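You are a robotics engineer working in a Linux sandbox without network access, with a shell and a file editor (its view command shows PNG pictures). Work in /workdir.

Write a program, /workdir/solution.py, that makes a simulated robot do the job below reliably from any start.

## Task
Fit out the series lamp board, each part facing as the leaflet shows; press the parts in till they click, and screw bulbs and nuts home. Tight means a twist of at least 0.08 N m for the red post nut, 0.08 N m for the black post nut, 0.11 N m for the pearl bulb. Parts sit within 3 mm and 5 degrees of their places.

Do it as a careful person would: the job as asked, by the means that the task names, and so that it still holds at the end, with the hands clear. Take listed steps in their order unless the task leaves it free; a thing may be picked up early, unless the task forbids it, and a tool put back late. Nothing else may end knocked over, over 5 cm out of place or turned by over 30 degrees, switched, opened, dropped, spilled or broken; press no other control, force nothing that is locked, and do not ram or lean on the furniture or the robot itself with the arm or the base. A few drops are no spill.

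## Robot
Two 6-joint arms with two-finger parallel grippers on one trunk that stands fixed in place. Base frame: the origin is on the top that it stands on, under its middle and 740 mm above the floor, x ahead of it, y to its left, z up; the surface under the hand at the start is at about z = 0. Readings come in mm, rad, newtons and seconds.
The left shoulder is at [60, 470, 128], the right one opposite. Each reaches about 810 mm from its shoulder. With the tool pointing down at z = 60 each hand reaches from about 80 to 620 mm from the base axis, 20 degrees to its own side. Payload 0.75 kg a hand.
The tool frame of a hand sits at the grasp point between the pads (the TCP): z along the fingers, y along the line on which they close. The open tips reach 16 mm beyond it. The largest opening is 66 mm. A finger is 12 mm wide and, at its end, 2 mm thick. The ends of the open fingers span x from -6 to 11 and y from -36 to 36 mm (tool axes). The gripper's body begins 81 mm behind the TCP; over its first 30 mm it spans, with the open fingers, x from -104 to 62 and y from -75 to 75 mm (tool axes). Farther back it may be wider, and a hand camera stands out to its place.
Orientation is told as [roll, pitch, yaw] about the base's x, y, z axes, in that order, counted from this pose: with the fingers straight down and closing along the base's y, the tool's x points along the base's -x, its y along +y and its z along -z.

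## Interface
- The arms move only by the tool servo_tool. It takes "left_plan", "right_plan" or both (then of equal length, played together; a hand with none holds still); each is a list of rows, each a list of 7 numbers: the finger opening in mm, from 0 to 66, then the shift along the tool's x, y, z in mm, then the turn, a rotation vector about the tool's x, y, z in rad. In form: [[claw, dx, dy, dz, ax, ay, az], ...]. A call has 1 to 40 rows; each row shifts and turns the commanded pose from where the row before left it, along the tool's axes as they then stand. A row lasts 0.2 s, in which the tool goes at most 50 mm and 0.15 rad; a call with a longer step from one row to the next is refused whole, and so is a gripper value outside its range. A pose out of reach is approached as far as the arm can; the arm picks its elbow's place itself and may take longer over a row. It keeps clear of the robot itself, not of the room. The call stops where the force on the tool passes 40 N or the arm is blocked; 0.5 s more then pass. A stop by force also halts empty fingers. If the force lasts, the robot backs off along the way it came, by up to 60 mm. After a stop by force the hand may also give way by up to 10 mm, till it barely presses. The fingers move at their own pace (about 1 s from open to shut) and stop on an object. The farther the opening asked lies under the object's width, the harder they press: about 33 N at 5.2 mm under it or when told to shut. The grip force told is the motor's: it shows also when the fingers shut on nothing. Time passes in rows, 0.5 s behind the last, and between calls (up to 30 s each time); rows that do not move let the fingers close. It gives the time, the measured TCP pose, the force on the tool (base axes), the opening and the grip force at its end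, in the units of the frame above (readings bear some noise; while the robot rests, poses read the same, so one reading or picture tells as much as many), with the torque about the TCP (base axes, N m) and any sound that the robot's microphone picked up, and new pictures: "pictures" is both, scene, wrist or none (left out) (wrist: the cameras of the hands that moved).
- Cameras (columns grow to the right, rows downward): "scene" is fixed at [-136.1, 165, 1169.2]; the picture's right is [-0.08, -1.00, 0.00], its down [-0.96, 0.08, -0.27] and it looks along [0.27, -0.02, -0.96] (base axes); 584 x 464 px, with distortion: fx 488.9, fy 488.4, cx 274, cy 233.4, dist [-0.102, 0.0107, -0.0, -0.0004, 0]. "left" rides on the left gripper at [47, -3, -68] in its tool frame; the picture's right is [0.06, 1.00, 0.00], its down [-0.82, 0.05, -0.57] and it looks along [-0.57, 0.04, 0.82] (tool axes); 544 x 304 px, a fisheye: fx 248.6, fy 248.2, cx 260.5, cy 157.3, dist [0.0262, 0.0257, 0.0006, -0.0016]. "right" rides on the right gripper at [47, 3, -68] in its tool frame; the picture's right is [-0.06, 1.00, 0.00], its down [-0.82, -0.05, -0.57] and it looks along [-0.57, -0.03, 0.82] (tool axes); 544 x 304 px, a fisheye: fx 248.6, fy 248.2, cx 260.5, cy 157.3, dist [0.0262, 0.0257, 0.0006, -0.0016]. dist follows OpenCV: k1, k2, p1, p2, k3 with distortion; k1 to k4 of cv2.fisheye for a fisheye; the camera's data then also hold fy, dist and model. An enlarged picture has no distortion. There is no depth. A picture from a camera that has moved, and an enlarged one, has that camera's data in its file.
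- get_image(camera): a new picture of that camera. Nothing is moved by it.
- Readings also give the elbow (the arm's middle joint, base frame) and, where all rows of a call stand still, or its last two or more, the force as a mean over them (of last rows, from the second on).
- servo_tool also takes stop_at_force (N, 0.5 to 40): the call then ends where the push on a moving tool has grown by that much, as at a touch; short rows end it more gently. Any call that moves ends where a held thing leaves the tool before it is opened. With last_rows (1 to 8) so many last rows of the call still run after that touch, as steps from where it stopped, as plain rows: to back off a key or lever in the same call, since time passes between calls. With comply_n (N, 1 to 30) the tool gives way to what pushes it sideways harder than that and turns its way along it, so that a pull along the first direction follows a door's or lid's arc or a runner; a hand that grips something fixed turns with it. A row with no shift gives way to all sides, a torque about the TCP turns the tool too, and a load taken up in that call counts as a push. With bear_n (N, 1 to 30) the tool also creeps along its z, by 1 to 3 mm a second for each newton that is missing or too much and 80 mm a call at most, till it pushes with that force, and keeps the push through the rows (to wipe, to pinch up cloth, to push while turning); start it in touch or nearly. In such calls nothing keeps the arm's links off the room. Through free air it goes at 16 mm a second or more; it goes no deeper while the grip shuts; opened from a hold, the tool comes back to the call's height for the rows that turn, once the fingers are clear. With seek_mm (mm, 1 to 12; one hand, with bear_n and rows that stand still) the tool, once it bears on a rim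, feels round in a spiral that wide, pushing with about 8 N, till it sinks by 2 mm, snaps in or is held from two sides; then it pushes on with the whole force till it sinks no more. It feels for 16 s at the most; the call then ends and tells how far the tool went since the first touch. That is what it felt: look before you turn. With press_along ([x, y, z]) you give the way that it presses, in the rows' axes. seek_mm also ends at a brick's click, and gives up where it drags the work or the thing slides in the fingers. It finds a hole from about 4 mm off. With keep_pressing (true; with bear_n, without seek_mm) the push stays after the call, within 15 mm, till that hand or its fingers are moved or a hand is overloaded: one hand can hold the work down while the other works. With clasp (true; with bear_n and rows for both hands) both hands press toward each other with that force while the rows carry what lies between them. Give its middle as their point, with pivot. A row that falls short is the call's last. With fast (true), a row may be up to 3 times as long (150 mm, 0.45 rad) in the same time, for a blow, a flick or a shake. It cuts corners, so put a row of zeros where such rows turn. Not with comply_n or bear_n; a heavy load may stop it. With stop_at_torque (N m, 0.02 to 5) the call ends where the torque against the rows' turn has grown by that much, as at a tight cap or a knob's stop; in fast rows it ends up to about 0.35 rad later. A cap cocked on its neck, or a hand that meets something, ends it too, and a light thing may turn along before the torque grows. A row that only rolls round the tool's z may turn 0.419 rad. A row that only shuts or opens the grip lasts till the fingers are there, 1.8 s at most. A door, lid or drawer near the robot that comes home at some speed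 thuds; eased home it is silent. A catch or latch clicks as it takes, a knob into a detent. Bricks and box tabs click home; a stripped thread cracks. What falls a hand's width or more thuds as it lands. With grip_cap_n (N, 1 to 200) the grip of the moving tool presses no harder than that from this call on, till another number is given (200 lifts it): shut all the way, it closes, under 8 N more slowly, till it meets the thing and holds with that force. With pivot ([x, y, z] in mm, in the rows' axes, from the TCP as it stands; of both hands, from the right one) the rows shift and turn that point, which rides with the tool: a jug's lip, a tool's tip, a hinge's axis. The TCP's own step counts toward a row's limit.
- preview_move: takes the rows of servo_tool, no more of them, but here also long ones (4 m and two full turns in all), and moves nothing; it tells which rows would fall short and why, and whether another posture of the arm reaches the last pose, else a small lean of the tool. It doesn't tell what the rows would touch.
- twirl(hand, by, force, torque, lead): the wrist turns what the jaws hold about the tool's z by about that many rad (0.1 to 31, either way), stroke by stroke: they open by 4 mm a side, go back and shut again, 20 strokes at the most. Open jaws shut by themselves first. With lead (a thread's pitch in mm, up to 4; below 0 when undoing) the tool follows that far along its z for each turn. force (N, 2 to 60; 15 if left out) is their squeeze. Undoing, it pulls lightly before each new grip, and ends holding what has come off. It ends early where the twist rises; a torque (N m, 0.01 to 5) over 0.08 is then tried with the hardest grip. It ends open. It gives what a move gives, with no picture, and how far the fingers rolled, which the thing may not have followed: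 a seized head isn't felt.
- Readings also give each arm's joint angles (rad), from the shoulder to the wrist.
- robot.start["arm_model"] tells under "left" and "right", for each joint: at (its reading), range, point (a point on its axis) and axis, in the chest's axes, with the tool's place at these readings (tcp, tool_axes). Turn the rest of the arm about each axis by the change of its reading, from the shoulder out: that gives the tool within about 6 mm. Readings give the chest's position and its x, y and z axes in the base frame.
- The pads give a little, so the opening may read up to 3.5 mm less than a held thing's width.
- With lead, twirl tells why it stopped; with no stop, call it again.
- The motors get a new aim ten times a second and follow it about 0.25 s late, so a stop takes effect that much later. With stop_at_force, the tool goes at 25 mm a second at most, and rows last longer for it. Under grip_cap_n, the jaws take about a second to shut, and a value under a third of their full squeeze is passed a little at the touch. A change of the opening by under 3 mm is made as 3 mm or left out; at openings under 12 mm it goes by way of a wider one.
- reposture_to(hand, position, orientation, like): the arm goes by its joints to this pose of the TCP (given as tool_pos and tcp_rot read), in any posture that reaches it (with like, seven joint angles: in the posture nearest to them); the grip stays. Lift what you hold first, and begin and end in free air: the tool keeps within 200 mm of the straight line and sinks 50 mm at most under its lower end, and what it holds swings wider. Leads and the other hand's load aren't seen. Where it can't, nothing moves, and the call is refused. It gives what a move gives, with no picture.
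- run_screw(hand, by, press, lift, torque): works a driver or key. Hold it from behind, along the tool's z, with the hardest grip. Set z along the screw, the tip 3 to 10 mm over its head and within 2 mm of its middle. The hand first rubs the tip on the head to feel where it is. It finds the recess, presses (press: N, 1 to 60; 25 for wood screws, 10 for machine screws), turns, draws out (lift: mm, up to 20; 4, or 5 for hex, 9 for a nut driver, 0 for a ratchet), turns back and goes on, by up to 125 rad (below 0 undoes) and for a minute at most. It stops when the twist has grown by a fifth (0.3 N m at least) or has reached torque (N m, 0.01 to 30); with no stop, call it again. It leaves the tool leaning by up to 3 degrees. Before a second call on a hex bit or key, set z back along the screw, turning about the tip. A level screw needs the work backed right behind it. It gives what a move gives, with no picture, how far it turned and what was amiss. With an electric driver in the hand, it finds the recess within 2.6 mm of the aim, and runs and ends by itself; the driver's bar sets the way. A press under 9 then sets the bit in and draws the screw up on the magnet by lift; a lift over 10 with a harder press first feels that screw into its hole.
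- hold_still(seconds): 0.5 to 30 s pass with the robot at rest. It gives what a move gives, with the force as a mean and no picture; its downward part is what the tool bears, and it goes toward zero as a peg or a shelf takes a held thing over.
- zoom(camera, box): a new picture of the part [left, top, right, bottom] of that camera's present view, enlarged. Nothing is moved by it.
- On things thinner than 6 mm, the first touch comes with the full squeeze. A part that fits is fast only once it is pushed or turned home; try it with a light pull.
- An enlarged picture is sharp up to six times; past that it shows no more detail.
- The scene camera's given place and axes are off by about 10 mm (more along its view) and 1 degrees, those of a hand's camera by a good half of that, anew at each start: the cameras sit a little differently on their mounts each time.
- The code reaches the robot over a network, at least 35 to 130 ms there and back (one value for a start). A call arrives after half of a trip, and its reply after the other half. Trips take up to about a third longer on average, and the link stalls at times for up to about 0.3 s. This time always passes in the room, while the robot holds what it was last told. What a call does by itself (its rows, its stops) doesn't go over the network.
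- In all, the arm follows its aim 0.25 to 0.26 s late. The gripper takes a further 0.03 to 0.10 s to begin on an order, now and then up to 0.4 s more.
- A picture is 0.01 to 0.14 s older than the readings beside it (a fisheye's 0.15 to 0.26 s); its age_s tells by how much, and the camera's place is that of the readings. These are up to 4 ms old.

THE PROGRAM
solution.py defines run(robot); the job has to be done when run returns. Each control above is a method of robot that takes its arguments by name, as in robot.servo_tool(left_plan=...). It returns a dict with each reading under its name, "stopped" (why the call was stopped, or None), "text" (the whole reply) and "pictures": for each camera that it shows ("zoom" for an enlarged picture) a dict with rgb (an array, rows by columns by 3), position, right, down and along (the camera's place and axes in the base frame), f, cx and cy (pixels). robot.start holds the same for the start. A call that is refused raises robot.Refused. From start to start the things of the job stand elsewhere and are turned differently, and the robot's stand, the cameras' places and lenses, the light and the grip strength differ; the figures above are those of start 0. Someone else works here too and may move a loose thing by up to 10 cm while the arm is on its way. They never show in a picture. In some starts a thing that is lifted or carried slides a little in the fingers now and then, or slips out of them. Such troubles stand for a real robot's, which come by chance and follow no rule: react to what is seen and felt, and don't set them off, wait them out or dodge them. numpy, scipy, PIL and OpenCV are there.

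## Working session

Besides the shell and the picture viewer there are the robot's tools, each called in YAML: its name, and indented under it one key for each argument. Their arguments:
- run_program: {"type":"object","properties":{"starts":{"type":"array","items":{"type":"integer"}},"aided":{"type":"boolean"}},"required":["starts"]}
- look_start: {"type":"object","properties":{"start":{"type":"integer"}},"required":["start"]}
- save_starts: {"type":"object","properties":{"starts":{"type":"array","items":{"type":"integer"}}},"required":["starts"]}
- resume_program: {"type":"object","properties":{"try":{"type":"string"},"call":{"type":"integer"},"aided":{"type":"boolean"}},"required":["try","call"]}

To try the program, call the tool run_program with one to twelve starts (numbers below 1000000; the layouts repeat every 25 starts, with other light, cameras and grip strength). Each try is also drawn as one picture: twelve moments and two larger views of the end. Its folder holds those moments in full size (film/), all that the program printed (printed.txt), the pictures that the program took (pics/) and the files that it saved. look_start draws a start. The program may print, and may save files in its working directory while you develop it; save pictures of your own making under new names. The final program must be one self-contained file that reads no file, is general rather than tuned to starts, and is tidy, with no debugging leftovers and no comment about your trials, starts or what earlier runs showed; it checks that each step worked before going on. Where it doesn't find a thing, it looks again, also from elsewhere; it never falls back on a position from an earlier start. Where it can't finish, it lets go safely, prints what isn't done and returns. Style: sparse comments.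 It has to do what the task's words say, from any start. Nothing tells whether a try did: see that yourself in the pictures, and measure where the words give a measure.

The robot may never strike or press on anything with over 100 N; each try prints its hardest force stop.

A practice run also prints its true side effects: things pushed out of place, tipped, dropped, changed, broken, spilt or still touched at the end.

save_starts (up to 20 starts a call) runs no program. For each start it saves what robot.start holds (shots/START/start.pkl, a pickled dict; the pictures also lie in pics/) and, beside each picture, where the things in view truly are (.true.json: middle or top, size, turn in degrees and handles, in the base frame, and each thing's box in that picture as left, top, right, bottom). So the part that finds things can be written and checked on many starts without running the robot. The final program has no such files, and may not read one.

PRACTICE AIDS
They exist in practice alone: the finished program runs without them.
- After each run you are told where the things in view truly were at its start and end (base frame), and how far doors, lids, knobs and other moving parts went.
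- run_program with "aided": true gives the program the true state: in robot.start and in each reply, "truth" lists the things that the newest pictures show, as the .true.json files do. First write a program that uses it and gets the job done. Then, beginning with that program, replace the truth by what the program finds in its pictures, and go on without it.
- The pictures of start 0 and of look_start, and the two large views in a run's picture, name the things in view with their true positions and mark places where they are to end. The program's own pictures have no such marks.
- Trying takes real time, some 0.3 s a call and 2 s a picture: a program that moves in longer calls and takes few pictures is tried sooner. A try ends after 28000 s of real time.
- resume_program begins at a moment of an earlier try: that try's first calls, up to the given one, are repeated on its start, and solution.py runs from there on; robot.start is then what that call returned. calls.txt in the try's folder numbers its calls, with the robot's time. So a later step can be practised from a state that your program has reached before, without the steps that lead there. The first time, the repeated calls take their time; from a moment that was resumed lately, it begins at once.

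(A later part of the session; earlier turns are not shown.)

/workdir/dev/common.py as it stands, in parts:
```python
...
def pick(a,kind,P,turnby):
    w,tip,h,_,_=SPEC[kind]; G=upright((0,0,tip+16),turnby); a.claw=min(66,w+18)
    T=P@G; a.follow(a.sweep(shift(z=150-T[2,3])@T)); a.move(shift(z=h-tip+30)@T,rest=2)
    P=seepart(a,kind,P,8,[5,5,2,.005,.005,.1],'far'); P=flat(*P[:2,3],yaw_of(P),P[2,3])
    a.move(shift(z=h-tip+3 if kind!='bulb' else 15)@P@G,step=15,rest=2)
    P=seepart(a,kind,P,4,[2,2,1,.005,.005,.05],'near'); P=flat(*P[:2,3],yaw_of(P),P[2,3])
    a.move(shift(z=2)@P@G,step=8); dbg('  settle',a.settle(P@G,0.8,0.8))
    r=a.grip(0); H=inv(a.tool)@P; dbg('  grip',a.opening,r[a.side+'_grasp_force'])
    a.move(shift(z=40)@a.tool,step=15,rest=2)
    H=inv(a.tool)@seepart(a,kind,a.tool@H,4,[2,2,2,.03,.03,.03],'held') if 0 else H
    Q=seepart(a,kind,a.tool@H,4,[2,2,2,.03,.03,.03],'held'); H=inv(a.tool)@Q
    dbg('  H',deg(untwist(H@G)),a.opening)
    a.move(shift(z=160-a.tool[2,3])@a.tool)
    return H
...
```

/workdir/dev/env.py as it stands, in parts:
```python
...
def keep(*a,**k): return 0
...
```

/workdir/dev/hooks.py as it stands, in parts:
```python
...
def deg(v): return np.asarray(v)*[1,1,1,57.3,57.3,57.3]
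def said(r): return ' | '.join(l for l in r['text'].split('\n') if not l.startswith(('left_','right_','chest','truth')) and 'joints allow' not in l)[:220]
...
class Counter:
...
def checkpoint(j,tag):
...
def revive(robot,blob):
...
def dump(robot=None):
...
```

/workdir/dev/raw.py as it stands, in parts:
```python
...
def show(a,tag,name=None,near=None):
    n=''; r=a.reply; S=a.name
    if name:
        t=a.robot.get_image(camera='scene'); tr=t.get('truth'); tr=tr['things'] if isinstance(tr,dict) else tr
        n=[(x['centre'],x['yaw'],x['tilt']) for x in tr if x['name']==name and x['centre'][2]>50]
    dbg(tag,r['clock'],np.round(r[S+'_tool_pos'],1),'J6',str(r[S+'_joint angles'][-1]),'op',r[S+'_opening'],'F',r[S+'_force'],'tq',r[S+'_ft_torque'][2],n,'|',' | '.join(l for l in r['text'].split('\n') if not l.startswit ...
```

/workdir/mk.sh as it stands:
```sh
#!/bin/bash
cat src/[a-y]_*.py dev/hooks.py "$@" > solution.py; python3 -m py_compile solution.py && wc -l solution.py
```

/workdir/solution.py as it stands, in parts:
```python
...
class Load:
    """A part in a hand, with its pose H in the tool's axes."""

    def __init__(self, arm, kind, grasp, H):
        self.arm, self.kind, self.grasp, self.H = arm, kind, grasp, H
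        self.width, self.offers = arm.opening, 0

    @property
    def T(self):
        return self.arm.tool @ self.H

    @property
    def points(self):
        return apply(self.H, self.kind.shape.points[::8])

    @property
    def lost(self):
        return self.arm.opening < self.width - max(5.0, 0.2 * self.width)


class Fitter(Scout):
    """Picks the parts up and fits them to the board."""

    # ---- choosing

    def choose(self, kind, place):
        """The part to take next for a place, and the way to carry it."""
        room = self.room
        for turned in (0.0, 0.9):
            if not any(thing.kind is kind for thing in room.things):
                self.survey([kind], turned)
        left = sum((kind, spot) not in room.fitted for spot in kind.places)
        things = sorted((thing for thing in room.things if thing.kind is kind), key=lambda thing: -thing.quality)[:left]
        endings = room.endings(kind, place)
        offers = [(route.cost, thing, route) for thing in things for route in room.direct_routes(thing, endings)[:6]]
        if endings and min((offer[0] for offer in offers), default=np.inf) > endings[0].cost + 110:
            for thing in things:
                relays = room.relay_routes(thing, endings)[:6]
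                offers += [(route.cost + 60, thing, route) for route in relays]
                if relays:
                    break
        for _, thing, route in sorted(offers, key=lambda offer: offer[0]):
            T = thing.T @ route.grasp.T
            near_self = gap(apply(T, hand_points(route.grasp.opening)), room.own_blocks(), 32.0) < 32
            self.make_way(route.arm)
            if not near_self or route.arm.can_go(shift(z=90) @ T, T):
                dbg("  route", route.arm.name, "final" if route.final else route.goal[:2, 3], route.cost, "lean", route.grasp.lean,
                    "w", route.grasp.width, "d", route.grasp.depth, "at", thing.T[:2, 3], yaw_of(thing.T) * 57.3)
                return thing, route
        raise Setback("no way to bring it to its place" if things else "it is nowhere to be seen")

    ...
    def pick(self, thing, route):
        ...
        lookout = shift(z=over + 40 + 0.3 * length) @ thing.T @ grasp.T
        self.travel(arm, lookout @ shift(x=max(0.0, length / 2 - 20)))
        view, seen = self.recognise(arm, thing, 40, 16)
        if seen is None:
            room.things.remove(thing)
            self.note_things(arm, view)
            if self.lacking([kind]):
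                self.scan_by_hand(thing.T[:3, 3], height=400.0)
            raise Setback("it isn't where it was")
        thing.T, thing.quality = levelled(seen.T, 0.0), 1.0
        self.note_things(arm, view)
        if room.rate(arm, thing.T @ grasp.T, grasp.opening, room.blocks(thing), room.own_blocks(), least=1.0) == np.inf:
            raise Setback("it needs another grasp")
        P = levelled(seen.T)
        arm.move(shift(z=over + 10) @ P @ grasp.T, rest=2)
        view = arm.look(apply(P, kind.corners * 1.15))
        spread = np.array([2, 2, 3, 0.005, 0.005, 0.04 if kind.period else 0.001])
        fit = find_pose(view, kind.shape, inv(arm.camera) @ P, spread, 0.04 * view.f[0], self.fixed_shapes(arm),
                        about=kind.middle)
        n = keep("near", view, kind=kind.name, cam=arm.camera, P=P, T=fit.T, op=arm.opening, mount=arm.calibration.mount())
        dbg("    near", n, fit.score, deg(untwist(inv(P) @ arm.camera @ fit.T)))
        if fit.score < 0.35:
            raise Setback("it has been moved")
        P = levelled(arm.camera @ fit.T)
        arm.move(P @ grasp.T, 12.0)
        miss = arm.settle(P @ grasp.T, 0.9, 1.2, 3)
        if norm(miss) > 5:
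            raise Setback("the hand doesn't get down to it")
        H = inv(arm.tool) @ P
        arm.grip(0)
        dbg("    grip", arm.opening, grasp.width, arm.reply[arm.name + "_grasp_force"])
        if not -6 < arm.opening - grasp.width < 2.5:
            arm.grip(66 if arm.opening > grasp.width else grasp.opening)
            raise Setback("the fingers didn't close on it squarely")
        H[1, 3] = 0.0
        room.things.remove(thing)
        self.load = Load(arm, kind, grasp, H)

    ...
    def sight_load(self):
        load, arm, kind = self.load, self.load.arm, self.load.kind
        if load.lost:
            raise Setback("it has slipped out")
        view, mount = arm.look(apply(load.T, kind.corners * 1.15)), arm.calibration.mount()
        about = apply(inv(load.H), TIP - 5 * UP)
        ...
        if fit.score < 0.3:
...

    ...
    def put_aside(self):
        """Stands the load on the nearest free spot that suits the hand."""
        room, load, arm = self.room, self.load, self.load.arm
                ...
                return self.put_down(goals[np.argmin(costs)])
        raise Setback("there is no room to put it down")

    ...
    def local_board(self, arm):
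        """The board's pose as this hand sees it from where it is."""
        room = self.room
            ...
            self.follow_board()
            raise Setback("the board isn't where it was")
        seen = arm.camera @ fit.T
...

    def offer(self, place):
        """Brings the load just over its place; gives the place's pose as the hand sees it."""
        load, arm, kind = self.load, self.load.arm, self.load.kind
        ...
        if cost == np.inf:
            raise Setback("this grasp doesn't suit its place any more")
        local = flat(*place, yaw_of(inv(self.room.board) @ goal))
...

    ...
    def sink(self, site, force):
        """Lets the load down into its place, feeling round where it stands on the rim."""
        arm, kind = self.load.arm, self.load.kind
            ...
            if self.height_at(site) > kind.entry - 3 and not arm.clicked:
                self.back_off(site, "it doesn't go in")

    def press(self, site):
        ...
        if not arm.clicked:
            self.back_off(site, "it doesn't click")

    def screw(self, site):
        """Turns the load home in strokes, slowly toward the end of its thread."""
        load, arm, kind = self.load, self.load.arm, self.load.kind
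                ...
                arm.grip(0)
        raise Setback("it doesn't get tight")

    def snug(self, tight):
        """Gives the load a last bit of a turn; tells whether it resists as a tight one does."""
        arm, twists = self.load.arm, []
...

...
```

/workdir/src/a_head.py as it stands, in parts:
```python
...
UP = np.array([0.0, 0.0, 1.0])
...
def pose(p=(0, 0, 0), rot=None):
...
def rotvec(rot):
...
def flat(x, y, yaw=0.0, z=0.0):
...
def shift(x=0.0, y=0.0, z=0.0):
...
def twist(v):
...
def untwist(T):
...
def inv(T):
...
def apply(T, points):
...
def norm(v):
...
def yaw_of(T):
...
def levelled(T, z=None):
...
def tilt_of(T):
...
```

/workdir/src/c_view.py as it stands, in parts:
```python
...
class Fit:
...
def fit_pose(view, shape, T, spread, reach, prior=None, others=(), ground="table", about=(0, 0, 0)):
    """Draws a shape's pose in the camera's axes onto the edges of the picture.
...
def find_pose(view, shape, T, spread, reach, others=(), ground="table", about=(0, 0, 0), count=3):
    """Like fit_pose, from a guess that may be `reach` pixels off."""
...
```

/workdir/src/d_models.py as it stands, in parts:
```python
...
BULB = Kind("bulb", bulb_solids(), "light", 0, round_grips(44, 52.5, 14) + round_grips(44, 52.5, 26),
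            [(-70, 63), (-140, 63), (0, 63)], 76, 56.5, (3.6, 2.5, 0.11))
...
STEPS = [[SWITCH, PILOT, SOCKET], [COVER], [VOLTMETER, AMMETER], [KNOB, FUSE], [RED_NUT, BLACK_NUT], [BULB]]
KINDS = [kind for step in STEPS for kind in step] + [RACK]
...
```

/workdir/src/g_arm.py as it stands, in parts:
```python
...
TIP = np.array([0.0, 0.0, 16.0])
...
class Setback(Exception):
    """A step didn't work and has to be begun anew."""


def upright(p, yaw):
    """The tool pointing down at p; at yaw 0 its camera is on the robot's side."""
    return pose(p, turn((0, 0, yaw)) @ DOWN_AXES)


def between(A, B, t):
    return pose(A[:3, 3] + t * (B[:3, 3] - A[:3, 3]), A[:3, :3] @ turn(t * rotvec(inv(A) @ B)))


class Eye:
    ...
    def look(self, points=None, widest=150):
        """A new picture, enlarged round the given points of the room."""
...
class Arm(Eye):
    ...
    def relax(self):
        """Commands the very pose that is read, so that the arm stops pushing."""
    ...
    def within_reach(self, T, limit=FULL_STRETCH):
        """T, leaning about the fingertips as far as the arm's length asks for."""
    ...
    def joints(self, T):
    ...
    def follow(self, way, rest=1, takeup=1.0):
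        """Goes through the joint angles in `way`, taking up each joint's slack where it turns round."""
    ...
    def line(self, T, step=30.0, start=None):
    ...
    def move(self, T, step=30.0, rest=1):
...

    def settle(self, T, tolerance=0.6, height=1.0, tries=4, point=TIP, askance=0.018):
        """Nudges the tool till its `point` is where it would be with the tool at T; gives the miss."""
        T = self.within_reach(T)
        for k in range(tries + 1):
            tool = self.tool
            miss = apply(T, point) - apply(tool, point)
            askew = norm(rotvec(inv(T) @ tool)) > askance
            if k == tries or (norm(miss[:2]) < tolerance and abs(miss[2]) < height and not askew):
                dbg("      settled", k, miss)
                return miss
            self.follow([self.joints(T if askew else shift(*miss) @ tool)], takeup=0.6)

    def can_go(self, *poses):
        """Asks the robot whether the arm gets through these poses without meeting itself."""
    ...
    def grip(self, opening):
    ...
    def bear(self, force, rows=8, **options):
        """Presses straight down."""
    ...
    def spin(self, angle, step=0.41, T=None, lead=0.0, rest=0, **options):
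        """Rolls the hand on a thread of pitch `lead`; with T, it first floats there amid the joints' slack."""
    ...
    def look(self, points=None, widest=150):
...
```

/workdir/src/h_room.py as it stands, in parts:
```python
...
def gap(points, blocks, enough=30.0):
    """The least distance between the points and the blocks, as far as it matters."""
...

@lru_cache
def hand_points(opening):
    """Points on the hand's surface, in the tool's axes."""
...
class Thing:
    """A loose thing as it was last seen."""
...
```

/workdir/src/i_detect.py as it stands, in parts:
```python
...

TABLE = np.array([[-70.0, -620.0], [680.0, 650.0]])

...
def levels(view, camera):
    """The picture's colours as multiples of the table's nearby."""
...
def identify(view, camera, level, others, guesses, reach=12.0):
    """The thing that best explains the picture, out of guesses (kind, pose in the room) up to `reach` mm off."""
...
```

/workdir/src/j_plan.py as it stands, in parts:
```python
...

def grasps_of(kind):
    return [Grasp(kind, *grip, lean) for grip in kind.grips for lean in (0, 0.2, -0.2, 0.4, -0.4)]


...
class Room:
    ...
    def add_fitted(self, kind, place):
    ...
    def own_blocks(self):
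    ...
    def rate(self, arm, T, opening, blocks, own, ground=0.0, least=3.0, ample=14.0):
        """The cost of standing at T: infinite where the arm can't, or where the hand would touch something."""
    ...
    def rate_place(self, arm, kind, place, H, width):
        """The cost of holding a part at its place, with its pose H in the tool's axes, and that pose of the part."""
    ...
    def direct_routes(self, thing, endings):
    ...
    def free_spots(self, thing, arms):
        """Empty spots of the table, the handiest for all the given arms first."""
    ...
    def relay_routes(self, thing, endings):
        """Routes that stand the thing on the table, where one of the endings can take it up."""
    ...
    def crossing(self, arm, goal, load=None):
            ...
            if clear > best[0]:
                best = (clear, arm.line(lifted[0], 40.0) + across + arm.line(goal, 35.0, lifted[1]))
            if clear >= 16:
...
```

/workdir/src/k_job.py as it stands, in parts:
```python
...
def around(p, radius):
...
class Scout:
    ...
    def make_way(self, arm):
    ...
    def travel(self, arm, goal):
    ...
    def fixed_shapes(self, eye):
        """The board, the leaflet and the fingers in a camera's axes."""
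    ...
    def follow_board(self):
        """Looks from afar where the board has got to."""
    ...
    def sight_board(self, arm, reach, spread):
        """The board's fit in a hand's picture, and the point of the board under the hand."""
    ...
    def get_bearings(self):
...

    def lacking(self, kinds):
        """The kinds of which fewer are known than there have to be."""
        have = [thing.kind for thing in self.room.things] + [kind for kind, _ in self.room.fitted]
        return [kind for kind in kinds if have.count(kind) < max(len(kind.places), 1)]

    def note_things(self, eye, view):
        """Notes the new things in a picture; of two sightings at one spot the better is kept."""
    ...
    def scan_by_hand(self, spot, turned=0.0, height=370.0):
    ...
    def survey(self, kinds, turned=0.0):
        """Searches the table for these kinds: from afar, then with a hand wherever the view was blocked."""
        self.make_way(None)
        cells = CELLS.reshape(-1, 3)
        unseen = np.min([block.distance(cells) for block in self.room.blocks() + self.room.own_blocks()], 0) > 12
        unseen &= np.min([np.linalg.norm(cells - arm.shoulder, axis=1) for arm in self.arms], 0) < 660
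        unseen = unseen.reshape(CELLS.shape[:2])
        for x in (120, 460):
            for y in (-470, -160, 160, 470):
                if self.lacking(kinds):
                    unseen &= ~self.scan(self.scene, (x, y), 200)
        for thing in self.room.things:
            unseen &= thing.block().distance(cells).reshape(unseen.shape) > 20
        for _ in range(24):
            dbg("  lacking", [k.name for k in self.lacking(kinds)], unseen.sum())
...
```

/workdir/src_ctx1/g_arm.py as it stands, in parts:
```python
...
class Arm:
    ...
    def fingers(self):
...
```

```bash
cd /workdir && python3 - <<'E'
def sub(p,a,b):
    s=open(p).read(); assert s.count(a)==1,(p,a,s.count(a)); open(p,'w').write(s.replace(a,b))
g='src/g_arm.py'
sub(g,'''    def settle(self, T, tolerance=0.6, height=1.0, tries=4, point=TIP, askance=0.018):
        """Nudges the tool till its `point` is where it would be with the tool at T; gives the miss."""
        T = self.within_reach(T)
        for k in range(tries + 1):
            tool = self.tool
            miss = apply(T, point) - apply(tool, point)
            askew = norm(rotvec(inv(T) @ tool)) > askance
            if k == tries or (norm(miss[:2]) < tolerance and abs(miss[2]) < height and not askew):
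                dbg("      settled", k, miss)
                return miss
            self.follow([self.joints(T if askew else shift(*miss) @ tool)], takeup=0.6)
''','''    def miss(self, T, point=TIP, askance=0.018):
        """How far the tool's `point` is from where it would be with the tool at T, and whether the tool is askew."""
        T, tool = self.within_reach(T), self.tool
        return apply(T, point) - apply(tool, point), norm(rotvec(inv(T) @ tool)) > askance

    def settle(self, T, tolerance, height, tries, *aim):
        """Nudges the tool to T; gives the miss."""
        for k in range(tries + 1):
            miss, askew = self.miss(T, *aim)
            if k == tries or (norm(miss[:2]) < tolerance and abs(miss[2]) < height and not askew):
                dbg("      settled", k, miss)
                return miss
            self.follow([self.joints(T if askew else shift(*miss) @ self.tool)], takeup=0.6)

    def lower(self, T, *aim):
        """Goes down to T in short steps, each mending the miss of the last, or till something bears the hand."""
        step, stuck = 2.8, 0
        miss, askew = self.miss(T, *aim)
        while miss[2] < -1.2 and stuck < 2:
            before, rest = miss[2], shift(z=max(-miss[2] - step, 0))
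            self.follow([self.joints(rest @ (T if askew else shift(*miss) @ self.tool))], takeup=0.6)
            miss, askew = self.miss(T, *aim)
            stuck = stuck + 1 if miss[2] - before < 0.7 else 0
            dbg("        lower", miss, askew)
''')
sub(g,'''def between(A, B, t):''','''def rolled_like(T, other):
    return T @ flat(0, 0, yaw_of(inv(T) @ other))


def between(A, B, t):''')
sub(g,'''    """A step didn't work and has to be begun anew."""
''','''    """A step didn't work and has to be begun anew."""


class Defeat(Exception):
    """A step can't be done."""
''')
sub('src/j_plan.py','def grasps_of(kind):','@lru_cache\ndef grasps_of(kind):')
sub('src/j_plan.py','arm.line(goal, 35.0, lifted[1])','arm.line(goal, 20.0, lifted[1])')
sub('src/i_detect.py','[[-70.0, -620.0], [680.0, 650.0]]','[[-70.0, -610.0], [680.0, 610.0]]')
k='src/k_job.py'
sub(k,'''    def lacking(self, kinds):
        """The kinds of which fewer are known than there have to be."""
        have = [thing.kind for thing in self.room.things] + [kind for kind, _ in self.room.fitted]
        return [kind for kind in kinds if have.count(kind) < max(len(kind.places), 1)]
''','''    def surplus(self, kind):
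        """How many more of a kind are known than there have to be."""
        known = [thing.kind for thing in self.room.things] + [kind for kind, _ in self.room.fitted]
        return known.count(kind) - max(len(kind.places), 1)

    def lacking(self, kinds):
        return [kind for kind in kinds if self.surplus(kind) < 0]
''')
sub(k,'''        """Searches the table for these kinds: from afar, then with a hand wherever the view was blocked."""
        self.make_way(None)
''','''        """Searches the table for these kinds: from afar, then with a hand wherever the view was blocked.

        With the hands `turned`, it's a second search: by hand alone, and trusting no kind of which too many are known.
        """
        self.make_way(None)
        if turned:
            self.room.things = [thing for thing in self.room.things if self.surplus(thing.kind) <= 0]
''')
sub(k,'''                if self.lacking(kinds):
                    unseen &= ~self.scan''','''                if self.lacking(kinds) and not turned:
                    unseen &= ~self.scan''')
sub(k,'for _ in range(24):','for _ in range(20):')
E
cat > src/l_work.py <<'E'
# ---------------------------------------------------------------- the job

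class Load:
    """A part in a hand, with its pose H in the tool's axes."""

    def __init__(self, kind, route, H):
        self.kind, self.route, self.H = kind, route, H
        self.arm, self.grasp = route.arm, route.grasp
        self.width, self.tries = self.arm.opening, 0

    @property
    def T(self):
        return self.arm.tool @ self.H

    @property
    def points(self):
        return apply(self.H, self.kind.shape.points[::8])

    @property
    def aim(self):
        """The point of the tool that has to be placed, and the turn that may remain."""
        return self.H[:3, 3], min(0.018, 1.2 / self.kind.size[0])

    @property
    def slid(self):
        off = self.grasp.T @ self.H
        return off[2, 3] < -3 or norm(off[:2, 3]) > 4 or tilt_of(off) > 0.07

    @property
    def lost(self):
        return self.arm.opening < self.width - max(5.0, 0.2 * self.width)


class Fitter(Scout):
    """Picks the parts up and fits them to the board."""

    # ---- choosing

    def choose(self, kind, place):
        """The part to take next for a place, and the way to carry it."""
        room = self.room
        for turned in (0.0, 0.9, -0.9):
            if not any(thing.kind is kind for thing in room.things):
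                self.survey([kind], turned)
        left = sum((kind, spot) not in room.fitted for spot in kind.places)
        things = sorted((thing for thing in room.things if thing.kind is kind), key=lambda thing: -thing.quality)[:left]
        if not things:
            raise Defeat("it is nowhere to be seen")
        endings = room.endings(kind, place)
        offers = [(route.cost, thing, route) for thing in things for route in room.direct_routes(thing, endings)[:6]]
        if endings and min((offer[0] for offer in offers), default=np.inf) > endings[0].cost + 110:
            for thing in things:
                relays = room.relay_routes(thing, endings)[:6]
                offers += [(route.cost + 60, thing, route) for route in relays]
                if relays:
                    break
        for _, thing, route in sorted(offers, key=lambda offer: offer[0]):
            T = thing.T @ route.grasp.T
            near_self = gap(apply(T, hand_points(route.grasp.opening)), room.own_blocks(), 32.0) < 32
            self.make_way(route.arm)
            if not near_self or route.arm.can_go(shift(z=90) @ T, T):
                dbg("  route", route.arm.name, "final" if route.final else route.goal[:2, 3], route.cost, "lean", route.grasp.lean,
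                    "w", route.grasp.width, "d", route.grasp.depth, "at", thing.T[:2, 3], yaw_of(thing.T) * 57.3)
                return thing, route
        room.things = [thing for thing in room.things if thing.kind is not kind]
        raise Setback("there is no way to bring it to its place")

    # ---- picking up

    def recognise(self, arm, thing):
        """Looks from above whether a thing is still about where it was, and what stands round it."""
        view = arm.look(around(thing.middle, 40 + thing.kind.size.max() / 2))
        seen = identify(view, arm.camera, levels(view, arm.camera), self.fixed_shapes(arm), [(thing.kind, thing.T)], 16)
        n = keep("part", view, kind=thing.kind.name, cam=arm.camera, P=thing.T, T=seen and seen.fit.T, op=arm.opening,
                 mount=arm.calibration.mount(), board=self.room.board, leaflet=self.room.leaflet)
        dbg("    part", n, *((seen.quality, seen.fit.score, deg(untwist(inv(thing.T) @ seen.T))) if seen else ()))
        if not (seen and seen.quality > 0.4 and abs(seen.T[2, 3]) < 10):
            self.room.things.remove(thing)
            self.note_things(arm, view)
            if self.lacking([thing.kind]):
                self.scan_by_hand(thing.T[:3, 3], height=400.0)
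            raise Setback("it isn't where it was")
        thing.T, thing.quality = levelled(seen.T, 0.0), 1.0
        self.note_things(arm, view)
        return levelled(seen.T)

    def pick(self, thing, route):
        room, arm, grasp, kind = self.room, route.arm, route.grasp, thing.kind
        over = kind.size[2] - apply(grasp.T, TIP)[2]
        length = np.ptp(apply(inv(grasp.T), kind.corners)[:, 0])
        arm.claw = grasp.opening
        lookout = shift(z=over + 40 + 0.3 * length) @ thing.T @ grasp.T
        self.travel(arm, lookout @ shift(x=max(0.0, length / 2 - 20)))
        P = self.recognise(arm, thing)
        if room.rate(arm, thing.T @ grasp.T, grasp.opening, room.blocks(thing), room.own_blocks(), least=1.0) == np.inf:
            raise Setback("it needs another grasp")
        arm.move(shift(z=over + 10) @ P @ grasp.T, rest=2)
        view = arm.look(apply(P, kind.corners * 1.15))
        spread = np.array([2, 2, 3, 0.005, 0.005, 0.04 if kind.period else 0.001])
        fit = find_pose(view, kind.shape, inv(arm.camera) @ P, spread, 0.04 * view.f[0], self.fixed_shapes(arm),
                        None if kind is BULB else "table", kind.middle)
        n = keep("near", view, kind=kind.name, cam=arm.camera, P=P, T=fit.T, op=arm.opening, mount=arm.calibration.mount())
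        dbg("    near", n, fit.score, deg(untwist(inv(P) @ arm.camera @ fit.T)))
        if fit.score < 0.33:
            grasp.cost += 10
            raise Setback("it has been moved")
        P = levelled(arm.camera @ fit.T)
        arm.move(P @ grasp.T, 12.0)
        if norm(arm.settle(P @ grasp.T, 0.9, 1.2, 3)) > 5:
            grasp.cost += 25
            raise Setback("the hand doesn't get down to it")
        H = inv(arm.tool) @ P
        arm.grip(0)
        dbg("    grip", arm.opening, grasp.width, arm.reply[arm.name + "_grasp_force"])
        if not -6 < arm.opening - grasp.width < 2.5:
            arm.grip(66 if arm.opening > grasp.width else grasp.opening)
            grasp.cost += 25
            raise Setback("the fingers didn't close on it squarely")
        H[1, 3] = 0.0
        room.things.remove(thing)
        self.load = Load(kind, route, H)

    # ---- carrying

    def carry(self, goal):
        """Takes the load to a pose; tells whether it can be seen how it lies in the fingers."""
        load = self.load
        load.tries += 1
        self.travel(load.arm, goal @ inv(load.H))
        return self.sight_load(load.tries == 1)

    def sight_load(self, untouched=False):
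        load, arm, kind = self.load, self.load.arm, self.load.kind
        if load.lost:
            raise Setback("it has slipped out")
        view, mount = arm.look(apply(load.T, kind.corners * 1.25)), arm.calibration.mount()
        pinch, others, yaw = pose(TIP - 5 * UP), self.fixed_shapes(arm), 0.04 if kind.period else 0.001
        about, prior = (inv(load.H) @ pinch)[:3, 3], inv(mount) @ load.H
        fit = Fit(prior)
        for slide, tilt in ((0, 0), (5, 0), (5, 0.17), (5, -0.17), (0, 0.17), (0, -0.17), (10, 0)):
            if fit.score < 0.5:
                guess = inv(mount) @ pinch @ twist([0, 0, slide, 0, tilt, 0]) @ inv(pinch) @ load.H
                other = find_pose(view, kind.shape, guess, np.array([2.5, 2.5, 3, 0.04, 0.04, yaw]), 0.07 * view.f[0],
                                  others, None, about)
                fit = other if other.score > fit.score + 0.03 else fit
        moved = untwist(inv(pinch) @ mount @ fit.T @ inv(load.H) @ pinch)
        if untouched and norm(moved[:3]) < 2.4 and norm(moved[3:5]) < 0.06:
            fit = fit_pose(view, kind.shape, fit.T, np.array([1.5, 1.5, 1.5, 0.007, 0.007, yaw]), 8, prior, others, None, about)
        n = keep("held", view, kind=kind.name, cam=arm.camera, H=load.H, T=fit.T, op=arm.opening, mount=mount,
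                 board=self.room.board, fitted=[(k.name, p) for k, p in self.room.fitted])
        dbg("    held", n, fit.score, deg(moved), deg(untwist(inv(pinch) @ mount @ fit.T @ inv(load.H) @ pinch)))
        if fit.score > 0.3:
            load.H = mount @ fit.T
        return fit.score > 0.3

    def let_go(self):
        arm = self.load.arm
        arm.relax()
        arm.grip(self.load.width + 10)
        self.load = None
        arm.move(shift(z=30) @ arm.tool, 15.0)

    def put_down(self, goal):
        load, arm = self.load, self.load.arm
        self.carry(shift(z=25) @ goal)
        arm.move(shift(z=6) @ goal @ inv(load.H), 10.0)
        arm.lower(shift(z=-8) @ goal @ inv(load.H), load.H[:3, 3])
        dbg("    down", load.T[:3, 3], tilt_of(load.T) * 57.3)
        self.room.things.append(Thing(load.kind, levelled(load.T, 0.0)))
        self.let_go()

    def put_aside(self):
        """Stands the load on the nearest free spot that suits the hand."""
        room, load, arm = self.room, self.load, self.load.arm
        blocks, own = room.blocks(), room.own_blocks()
        for spot in room.free_spots(Thing(load.kind, load.T), [arm])[:80]:
            goals = [flat(*spot, yaw_of(load.T) + yaw) for yaw in np.arange(12) * np.pi / 6]
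            goals = [Q for Q in goals if gap(apply(Q, load.kind.shape.points[::6]), blocks + own, 15.0) >= 15]
            costs = [room.rate(arm, Q @ inv(load.H), min(66, round(load.width) + 10), blocks, own, -9, 8) for Q in goals]
            if min(costs, default=np.inf) < 40:
                return self.put_down(goals[np.argmin(costs)])
        raise Defeat("there is no room to put it down")

    # ---- fitting

    def local_board(self, arm):
        """The board's pose as this hand sees it from where it is."""
        room = self.room
        fit, about = self.sight_board(arm, 16, [4, 4, 4, 0.015, 0.015, 0.02])
        if fit.score < (0.5 if self.load.tries == 1 else 0.33):
            self.follow_board()
            raise Setback("the board isn't where it was")
        seen = arm.camera @ fit.T
        drift = untwist(inv(room.board @ pose(about)) @ seen @ pose(about))
        if norm(drift[:2]) > 2.5 or abs(drift[5]) > 0.012:
            room.board = room.board @ pose(about) @ flat(*drift[[0, 1, 5]]) @ pose(-about)
        return seen

    def offer(self, place):
        """Brings the load just over its place; gives the place's pose as the hand sees it."""
        load, arm, kind = self.load, self.load.arm, self.load.kind
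        cost, goal = self.room.rate_place(arm, kind, place, inv(load.grasp.T), load.grasp.width)
        if cost == np.inf:
            load.tries = np.inf
            raise Setback("this grasp doesn't suit its place any more")
        local = flat(*place, yaw_of(inv(self.room.board) @ goal))
        if not self.carry(self.room.board @ local @ shift(z=kind.entry + 18)):
            raise Setback("it can't be seen how it lies in the fingers")
        site = self.local_board(arm) @ local
        T = site @ shift(z=kind.entry + kind.hover) @ inv(load.H)
        arm.move(shift(z=7) @ T, 8.0)
        arm.lower(T, *load.aim)
        arm.settle(T, 0.7, 2.5, 3, *load.aim)
        dbg("    offered", deg(untwist(inv(site) @ load.T)))
        return site

    def height_at(self, site):
        dbg("      at", deg(untwist(inv(site) @ self.load.T)))
        return (inv(site) @ self.load.T)[2, 3]

    def back_off(self, site, why):
        load = self.load
        load.arm.move(shift(z=load.kind.entry + 18 - self.height_at(site)) @ load.arm.tool, 8.0)
        raise Setback(why)

    def sink(self, site, force):
        """Lets the load down into its place, feeling round where it stands on the rim."""
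        load, arm, kind = self.load, self.load.arm, self.load.kind
        arm.clicked = False
        arm.lower(site @ shift(z=kind.entry - 4.5) @ inv(load.H), *load.aim)
        for options in ({}, {"seek_mm": 3}):
            if self.height_at(site) > kind.entry - 2.5 and not arm.clicked:
                arm.bear(force, **options)
        if self.height_at(site) > kind.entry - 2.5 and not arm.clicked:
            self.back_off(site, "it doesn't go in")

    def review(self, site):
        """Looks how the load stands in its place, and takes a square hold of it if it has slid."""
        load, arm = self.load, self.load.arm
        arm.relax()
        self.sight_load()
        seen = inv(site) @ load.T
        if self.height_at(site) > load.kind.entry - 2.5 or tilt_of(seen) > 0.2:
            self.back_off(site, "it doesn't go in")
        if load.slid:
            P = site @ flat(0, 0, yaw_of(seen) if load.kind.round else 0, seen[2, 3])
            arm.grip(load.grasp.width + 9)
            arm.move(P @ load.grasp.T, 5.0)
            arm.settle(P @ load.grasp.T, 1.0, 1.5, 3)
            load.H = inv(arm.tool) @ P
            arm.grip(0)
            dbg("      REGRIP", arm.opening)
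            if load.lost:
                raise Setback("it has slipped out")

    def press(self, site):
        load, arm, kind = self.load, self.load.arm, self.load.kind
        self.sink(site, 8)
        for force in (24, 30):
            if not arm.clicked and (force > 24 or load.slid or kind.round):
                self.review(site)
                askew = yaw_of(inv(site) @ load.T)
                if kind.round and abs(askew) > 0.02:
                    arm.spin(askew, rest=1)
            if not arm.clicked:
                arm.bear(force)
        self.height_at(site)
        if not arm.clicked:
            self.back_off(site, "it doesn't click")

    def screw(self, site):
        """Turns the load home in strokes, slowly toward the end of its thread."""
        load, arm, kind = self.load, self.load.arm, self.load.kind
        pitch, turns, tight = kind.thread
        self.sink(site, 5)
        if load.slid:
            self.review(site)
        arm.bear(5)
        arm.relax()
        bottom, T, trim = self.height_at(site), arm.tool, np.zeros(3)
        left, stalls = 2 * np.pi * turns, 0
        while left > -4 * np.pi and stalls < 4:
            start, quick = arm.roll, left > 1.9
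            angle = min(2.85 - start, left - 1.5 if quick else 3.0)
            halted = False
            if angle > 0.3:
                reply = arm.spin(angle, 0.41 if quick else 0.1, shift(*trim) @ T, pitch, stop_at_torque=1.25 * tight)
                halted = bool(reply["stopped"])
                rolled = arm.roll - start
                left, bottom = left - rolled, max(bottom - pitch * rolled / (2 * np.pi), kind.seat)
                T = shift(z=-pitch * rolled / (2 * np.pi)) @ T
                dbg("      turned", rolled, "left", left, (T - arm.tool)[:3, 3], arm.opening, said(reply))
                if load.lost:
                    raise Setback("it has slipped out")
            stalls += halted
            if halted and arm.roll < 2.6 and (left < 1.0 or stalls > 2) and self.snug(tight):
                return
            if halted or arm.roll > 2.4:
                T = site @ shift(z=bottom) @ load.grasp.T
                arm.grip(load.grasp.width + 9)
                arm.spin(-2.85 - arm.roll, T=shift(*trim) @ T)
                miss, _ = arm.miss(T)
                trim += 0.6 * np.clip(miss, -4, 4)
                dbg("      back", miss)
                arm.settle(rolled_like(T, arm.tool), 2.0, 2.5, 3, TIP, 0.06)
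                arm.grip(0)
        raise Defeat("it doesn't get tight")

    def snug(self, tight):
        """Gives the load a last bit of a turn; tells whether it resists as a tight one does."""
        arm, twists = self.load.arm, []
        while len(twists) < 8 and np.mean(twists[-2:] or [0]) < tight + 0.13 and max(twists or [0]) < 0.3:
            twists.append(arm.spin(0.04, rest=3)[arm.name + "_ft_torque"][2])
        dbg("      snug", twists)
        return max(np.mean(twists[-2:]), twists[-1] - 0.05) > tight + 0.06

    def advance(self, kind, place):
        """Takes the next step toward having a part of this kind in its place."""
        load = self.load
        if load is None:
            self.pick(*self.choose(kind, place))
        elif load.lost:
            dbg("  LOST at", load.T[:3, 3])
            self.load = None
        elif load.tries >= 3:
            load.grasp.cost += 25
            self.put_aside()
        elif not load.route.final:
            self.put_down(load.route.goal)
        else:
            (self.screw if kind.thread else self.press)(self.offer(place))
            self.room.add_fitted(kind, place)
            self.let_go()

    def fit_part(self, kind, place):
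        for _ in range(24):
            try:
                self.advance(kind, place)
            except (Setback, self.robot.Refused) as setback:
                dbg("  SETBACK", setback)
            if (kind, place) in self.room.fitted:
                return
        raise Defeat("it fails again and again")
E
cat > dev/e11.py <<'E'
ONLY=None
BLOB=None
class Abort(BaseException): pass
_dbg=dbg; _n=[0]
def dbg(*a):
    _dbg(*a)
    if a[0]=='  SETBACK':
        _n[0]+=1
        if _n[0]>=12: raise Abort()
def run(robot):
    j=None
    try:
        if BLOB: j=revive(robot,BLOB)
        else:
            j=Fitter(Counter(robot)); j.get_bearings(); checkpoint(j,'survey')
            j.survey(KINDS)
        for step in STEPS:
            for kind in step:
                for place in kind.places:
                    if ONLY and kind not in ONLY or (kind,place) in j.room.fitted: continue
                    checkpoint(j,f'{kind.name} {place}')
                    try: j.fit_part(kind,place)
                    except Defeat as why:
                        print('failed',kind.name,why); dbg('  DEFEAT',why)
                        if j.load and not j.load.lost: raise Abort()
        j.make_way(None); checkpoint(j,'end')
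    except Abort: print('aborted')
    finally: print('setbacks',_n[0]); dump(j and j.robot)
E
./mk.sh dev/e11.py && python3 dev/lint.py; grep -n "def spin" -A14 src/g_arm.py
```

```text
2042 solution.py
undefined set()
unknown attrs {'self.PRIOR'}
unused {'wrap', 'run'}
231:    def spin(self, angle, step=0.41, T=None, lead=0.0, rest=0, **options):
232-        """Rolls the hand on a thread of pitch `lead`; with T, it first floats there amid the joints' slack."""
233-        rows, n = [], int(abs(angle) / step) + 1
234-        if T is not None:
235-            q = np.r_[self.joints(T)[:5], self.chain.inverse(self.aim)[5]]
236-            goal = self.chain.forward(q - self.friction(q)[1])
237-            rows = self.rows(self.aim, [goal])
238-            self.rest_at(goal)
239-        roll = np.array([0, 0, lead / (2 * np.pi), 0, 0, 1]) * angle
240-        reply = self.call(rows + [[self.claw] + (roll / n).tolist()] * n + self.still(rest), **options)
241-        self.rest_at(self.read if reply["stopped"] else self.aim @ twist(roll))
242-        return reply
243-
244-    def sight_fingers(self, view):
245-        """Learns the camera's place on the hand from the fingers in a picture."""
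```

```bash
cd /workdir && python3 - <<'E'
def sub(p,a,b):
    s=open(p).read(); assert s.count(a)==1,(p,a,s.count(a)); open(p,'w').write(s.replace(a,b))
w='src/l_work.py'
sub(w,'''            halted = False
            if angle > 0.3:
''','''            halted = load.lost
            if angle > 0.3 and not halted:
''')
sub(w,'''                if load.lost:
                    raise Setback("it has slipped out")
            stalls += halted
''','''            stalls += halted
''')
sub(w,'''        raise Defeat("it doesn't get tight")
''','''        if load.lost:
            raise Setback("it has slipped out")
        self.let_go()
        raise Defeat("it doesn't get tight")
''')
sub(w,"if halted and arm.roll < 2.6 and (left < 1.0 or stalls > 2) and self.snug(tight):","if halted and not load.lost and arm.roll < 2.6 and (left < 1.0 or stalls > 2) and self.snug(tight):")
E
./mk.sh dev/e11.py
```

```text
2043 solution.py
```

run_program:
  starts: [2]

```text
start 2: the program ran to its end; ended at 1033 s after 624 calls; force stops 1, the hardest at 40 N; side effects: none; picture: runs/021_start2/film.png
truly, at the start (base frame, mm): series lamp board middle [257.0, 16.0, 38.0], turned -89.0 degrees; switch module middle [58.0, 165.0, 14.0], turned 66.0 degrees; switch module middle [145.0, 263.0, 14.0], turned 79.0 degrees; switch module middle [221.0, 478.0, 14.0], turned 68.0 degrees; pilot lamp module middle [242.0, 273.0, 13.0], turned -165.0 degrees; three-pin module middle [336.0, 421.0, 12.0], turned -80.0 degrees; cover plate middle [459.0, 312.0, 5.0], turned 108.0 degrees; round voltmeter middle [418.0, -157.0, 13.0], turned -56.0 degrees; square ammeter middle [85.0, -157.0, 13.0], turned -136.0 degrees; fuse carrier middle [39.0, 242.0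, 15.0], turned 70.0 degrees; fuse carrier middle [199.0, 342.0, 15.0], turned -82.0 degrees; pointer knob middle [206.0, -464.0, 9.0], turned 176.0 degrees; red post nut middle [110.0, -58.0, 9.0], turned 98.0 degrees; black post nut middle [489.0, -293.0, 9.0], turned 14.0 degrees; pearl bulb middle [199.0, -293.0, 38.0], turned 65.0 degrees; pearl bulb middle [51.0, -320.0, 38.0], turned -91.0 degrees
truly, at the end (base frame, mm): series lamp board middle [281.0, 57.0, 38.0], turned -87.0 degrees; switch module middle [213.0, 160.0, 51.0], turned -86.0 degrees; switch module middle [211.0, 188.0, 51.0], turned -87.0 degrees; switch module middle [215.0, 132.0, 51.0], turned -87.0 degrees; pilot lamp module middle [216.0, 104.0, 50.0], turned 94.0 degrees; three-pin module middle [219.0, 65.0, 49.0], turned -87.0 degrees; cover plate middle [215.0, 121.0, 53.0], turned -87.0 degrees; round voltmeter middle [348.0, -7.0, 49.0], turned -86.0 degrees; square ammeter middle [352.0, -77.0, 49.0], turned -86.0 degrees; fuse carrier middle [277.0, 192.0, 66.0], turned 93.0 degrees; fuse carrier middle [281.0, 117.0, 67.0], turned -86.0 degrees; pointer knob middle [286.0, 37.0, 57.0], turned -90.0 degrees; red post nut middle [290.0, -28.0, 62.0], turned -26.0 degrees; black post nut middle [294.0, -82.0, 62.0], turned -19.0 degrees; pearl bulb middle [199.0, -293.0, 38.0], turned 65.0 degrees; pearl bulb middle [340.0, 131.0, 94.0], turned 82.0 degrees
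aborted
setbacks 12
real 1398 in calls 1341
```

```bash
cd /workdir; grep -v -e "seen " -e "lacking" -e "  lower" runs/021_start2/dbg.txt | sed 's/| stops so far[^|]*//' | cut -c1-165 | sed -n '16,175p'
```

```text
== survey call 27 clock 65.20
== switch module (-135, -62) call 35 clock 71.30
  route left final 7.34 lean 0 w 22 d 4.00 at [152.21 269.65] 78.87
    part 18 0.78 0.78 [ 0.04 -0.73  0.4  -0.4  -0.15 -0.23]
    near 20 0.72 [ 0.11  0.14 -0.8   0.12  0.02  0.01]
      settled 0 [ 0.62 -0.04 -0.72]
    grip 20.90 22 33.20
    held 21 0.64 [-0.28  0.03 -0.65  0.36  0.61 -0.27] [-0.28  0.03 -0.63  0.28  0.43 -0.28]
    board 22 0.80 510 [ 0.22 -0.14 -0.46  0.33 -0.21 -0.04]
      settled 0 [-0.39  0.03 -0.09]
    offered [ 0.03  0.39 51.09 -0.01  0.2  -0.16]
      at [-0.03  0.27 43.83  0.04  0.08 -0.05]
      at [-0.03  0.27 43.83  0.04  0.08 -0.05]
      at [-0.03  0.27 43.83  0.04  0.08 -0.05]
      HEARD snap 107.20
      bear 24 [-1.3, 3.9, 25.1] clock: 107.2 | heard: snap
      at [ 0.17  0.59 37.36  0.36 -0.51 -0.04]
== switch module (-107, -62) call 54 clock 110.10
  route left final 7.69 lean 0 w 40 d 4.00 at [ 65.88 172.01] 65.55
    part 23 0.78 0.78 [ 0.08 -0.32  0.87 -0.11 -0.13  0.03]
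    near 25 0.78 [-0.13  0.32 -0.35 -0.13 -0.02  0.04]
      settled 0 [-0.41  0.15  0.73]
    grip 38.90 40 32.00
    held 26 0.59 [ 0.34  0.21 -0.25 -0.2   1.17  0.23] [ 0.39  0.19 -0.34 -0.11  0.23  0.32]
    board 27 0.76 944 [ 0.43  0.33  0.1   0.1   0.01 -0.04]
      settled 0 [ 0.21 -0.14  0.82]
    offered [-0.14 -0.21 50.18  0.05 -0.04  0.2 ]
      at [-0.24  0.07 43.43  0.06  0.19  0.2 ]
      at [-0.24  0.07 43.43  0.06  0.19  0.2 ]
      at [-0.24  0.07 43.43  0.06  0.19  0.2 ]
      HEARD snap 140.50
      bear 24 [-0.1, 3.0, 27.3] clock: 140.5 | heard: snap
      at [-0.16  0.72 37.03  0.21 -0.33  0.2 ]
== switch module (-79, -62) call 75 clock 143.50
      preview every row is in reach
  route left final 50.93 lean 0.40 w 40 d 4.00 at [229.   485.19] 67.88
    part 28 0.78 0.78 [-2.08  0.94 -0.44 -0.09  0.02  0.16]
    near 30 0.79 [ 0.2  -0.39 -0.11 -0.19  0.   -0.07]
      HALT clock: 153.6 | left hand out of reach, approached as far as the arm can: row 2 (row 2: the arm would meet the robot's body; short by 10.0 mm and 0.0 rad)
      HALT clock: 155.1 | left hand out of reach, approached as far as the arm can: row 1 (row 1: the arm would meet the robot's body; short by 7.0 mm and 0.0 rad)
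      HALT clock: 156.6 | left hand out of reach, approached as far as the arm can: row 1 (row 1: the arm would meet the robot's body; short by 6.0 mm and 0.0 rad)
      HALT clock: 158.1 | left hand out of reach, approached as far as the arm can: row 1 (row 1: the arm would meet the robot's body; short by 5.0 mm and 0.0 rad)
      settled 3 [-0.45 -0.35 -4.58]
    grip 38.90 40 33.10
    held 31 0.72 [-0.8   0.06  0.66 -0.07 -1.05  0.03] [-0.89  0.08  0.73 -0.04 -0.69  0.03]
    board 32 0.79 1015 [-0.09  0.32  0.39  0.04  0.02 -0.02]
      settled 3 [-0.   -0.57 -0.5 ]
    offered [-0.57  0.01 51.5   0.1   0.58 -0.27]
      at [ 0.46  0.4  44.42  0.33 -0.12 -0.09]
      at [ 0.46  0.4  44.42  0.33 -0.12 -0.09]
      at [ 0.46  0.4  44.42  0.33 -0.12 -0.09]
    held 33 0.74 [ 0.05  0.01 -0.05 -0.03  0.43  0.02] [ 0.05  0.01 -0.05 -0.03  0.43  0.02]
      at [ 0.62  0.22 43.89  0.28  0.24 -0.13]
      settled 0 [ 0.25 -0.28  0.62]
      REGRIP 38.90
      HEARD snap 186.70
      bear 24 [-1.0, -0.2, 27.3] clock: 186.7 | heard: snap
      at [ 0.58  0.9  37.18  0.44 -1.75  0.02]
== pilot lamp module (-51, -62) call 112 clock 189.80
  route left final 3.53 lean 0 w 40 d 4.00 at [248.9  280.58] -163.69
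    part 34 0.79 0.79 [-0.23  0.2  -0.08 -0.04 -0.38 -0.92]
    near 36 0.75 [ 0.05  0.28  0.07  0.02 -0.66 -0.07]
      settled 0 [0.2  0.08 0.23]
    grip 38.90 40 32.80
    held 37 0.54 [-1.17  0.09 -1.11  0.09  0.88  0.14] [-1.18  0.09 -1.12  0.06  0.6   0.11]
    board 38 0.77 1078 [ 0.51  0.2   0.45  0.02  0.   -0.02]
      settled 2 [-0.07  0.43  0.2 ]
    offered [-0.43 -0.06 50.8   0.02 -0.07  0.12]
      at [ 0.62 -0.12 43.33 -0.1  -0.18  0.41]
      at [ 0.62 -0.12 43.33 -0.1  -0.18  0.41]
      at [ 0.62 -0.12 43.33 -0.1  -0.18  0.41]
      HEARD snap 218.00
      bear 24 [-0.9, 7.2, 26.8] clock: 218.0 | heard: snap
      at [ 0.01 -0.16 37.35 -0.03  0.22  0.41]
== three-pin module (-12, -62) call 136 clock 221.10
  route left final 3.31 lean 0 w 40 d 4.00 at [344.2  428.21] -79.52
    part 39 0.82 0.82 [ 1.24 -0.46 -0.08  0.13 -0.14 -0.07]
    near 41 0.69 [ 0.21  0.02 -0.06  0.06  0.25 -0.07]
      settled 1 [-0.1   0.    0.58]
    grip 38.90 40 32.90
    held 42 0.66 [0.38 0.08 0.02 0.19 0.78 0.25] [0.38 0.08 0.02 0.12 0.56 0.25]
    board 43 0.79 965 [0.63 0.2  0.35 0.04 0.04 0.04]
      settled 3 [-0.04  0.25  0.77]
    offered [ 0.25  0.04 50.23 -0.16  0.54  0.09]
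      at [-0.29 -0.11 40.47 -0.04  0.65  0.04]
      at [-0.29 -0.11 40.47 -0.04  0.65  0.04]
      at [-0.29 -0.11 40.47 -0.04  0.65  0.04]
      HEARD snap 252.20
      bear 24 [-0.5, 6.4, 27.2] clock: 252.2 | heard: snap
      at [-0.47  0.38 37.43  0.16  0.01  0.1 ]
== cover plate (-68, -62) call 161 clock 255.30
  route left final 6.44 lean 0 w 58 d 3 at [466.39 319.31] 108.26
    part 44 0.74 0.74 [ 0.26  0.95 -0.85 -0.05 -0.05  0.05]
    near 46 0.54 [-0.24  0.19  0.58  0.09  0.12  0.04]
      settled 3 [ 0.95 -0.02  0.83]
    grip 57.20 58 32.80
    held 47 0.52 [-0.02  0.16  0.42 -0.1  -0.2   0.19] [-0.02  0.17  0.41 -0.05 -0.18  0.19]
    board 48 0.70 808 [ 0.54  0.34  0.43 -0.03  0.01 -0.02]
      settled 2 [-0.4   0.06 -1.97]
    offered [ 0.06  0.4  68.97  0.21 -0.13 -0.11]
      at [-0.03 -0.08 57.35  0.    0.22 -0.05]
      at [-0.03 -0.08 57.35  0.    0.22 -0.05]
      at [-0.03 -0.08 57.35  0.    0.22 -0.05]
      HEARD snap 298.10
      bear 24 [-1.3, 6.2, 28.1] clock: 298.1 | heard: snap
      at [-0.03  0.16 47.35  0.2  -0.42  0.07]
== voltmeter (68, 63) call 190 clock 301.10
  route right final 2.34 lean 0 w 50.40 d 4.50 at [ 427.07 -149.95] -55.97
    part 49 0.82 0.82 [-1.62 -0.12  2.68  0.21 -0.12  0.31]
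    near 51 0.74 [-0.15  0.03 -0.59 -0.16 -0.03 -0.04]
      settled 0 [-0.04  0.13 -0.5 ]
    grip 49.70 50.40 33.00
    held 52 0.79 [-1.09  0.11 -1.87  0.17  0.19 -0.01] [-1.12  0.12 -1.84  0.13  0.13 -0.01]
    board 53 0.74 754 [-0.64  0.23 -0.29 -0.18  0.03  0.1 ]
      settled 0 [ 0.12 -0.22 -0.46]
    offered [-0.22 -0.12 51.46 -0.16 -0.19  0.25]
      at [ 0.13  0.12 44.48  0.   -0.01  0.29]
      at [ 0.13  0.12 44.48  0.   -0.01  0.29]
      at [ 0.13  0.12 44.48  0.   -0.01  0.29]
    held 54 0.77 [ 0.01 -0.   -0.01  0.1   0.04  0.01] [ 0.01 -0.   -0.01  0.1   0.04  0.01]
      at [ 0.11 -0.72 42.62 -0.14 -0.24  0.26]
      HEARD snap 330.00
      bear 24 [-0.7, -0.8, 27.1] clock: 330.0 | heard: snap
      at [-0.53 -0.26 38.31  0.32  0.55  0.26]
== ammeter (138, 63) call 212 clock 332.90
  route right final 3.41 lean 0 w 48 d 4.00 at [  93.03 -150.19] -135.59
    part 55 0.80 0.80 [-0.72  0.41 -1.34 -0.19 -0.77  0.04]
    near 57 0.68 [-0.44 -0.26  0.15 -0.01 -0.38  0.  ]
      settled 1 [-0.26  0.57  1.03]
    grip 46.80 48 33.50
    held 58 0.72 [-0.46  0.2  -0.69 -0.15  0.01 -0.28] [-0.46  0.2  -0.69 -0.1   0.   -0.27]
    board 59 0.66 506 [-0.61 -0.61  0.86  0.38 -0.23  0.03]
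      settled 0 [ 0.5  -0.29 -1.12]
    offered [-0.3  -0.49 52.13 -0.19 -0.02  0.08]
      at [-0.38  0.56 44.64  0.09  0.17  0.12]
      at [-0.38  0.56 44.64  0.09  0.17  0.12]
      at [-0.38  0.56 44.64  0.09  0.17  0.12]
      bear 24 [-0.7, -0.2, 24.8] clock: 357.9
    held 60 0.73 [-0.02 -0.01  0.11 -0.18  0.44  0.03] [-0.02 -0.01  0.11 -0.18  0.44  0.03]
      at [-1.53 -0.02 34.82  0.21  0.31  0.16]
      HEARD snap 360.90
      bear 30 [-2.4, -3.4, 31.1] clock: 360.9 | heard: snap
      at [-1.37  1.09 35.2   0.58  0.98  0.34]
== knob (20, 4) call 236 clock 363.70
      preview every row is in reach
  route right final 17.72 lean 0.20 w 26 d 4 at [ 214.02 -457.21] 178.08
    part 61 0.68 0.68 [-1.3  -1.06 -1.9   0.4   0.21 -2.09]
    near 63 0.63 [-0.27 -0.31  0.57  0.08  0.1   0.02]
      settled 0 [ 0.49 -0.21  0.02]
    grip 24.10 26 33.10
    held 64 0.79 [-0.56  0.1  -1.06  0.52 -0.05 -0.34] [-0.56  0.11 -1.05  0.45 -0.05 -0.35]
    board 65 0.70 499 [-0.46 -0.38  0.05 -0.05 -0.18  0.1 ]
      settled 0 [0.32 0.02 0.56]
    offered [ 0.01 -0.32 60.44 -0.15  0.24  0.04]
      at [-0.12  0.45 52.75 -0.02  0.11 -0.13]
      at [-0.12  0.45 52.75 -0.02  0.11 -0.13]
      at [-0.12  0.45 52.75 -0.02  0.11 -0.13]
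    held 66 0.54 [-1.98 -0.1   1.44 -0.03 -6.   -1.43] [-1.98 -0.1   1.44 -0.03 -6.   -1.43]
      at [-2.47 -1.78 48.54 -2.52  5.43  1.16]
      settled 3 [1.47 0.04 2.14]
```

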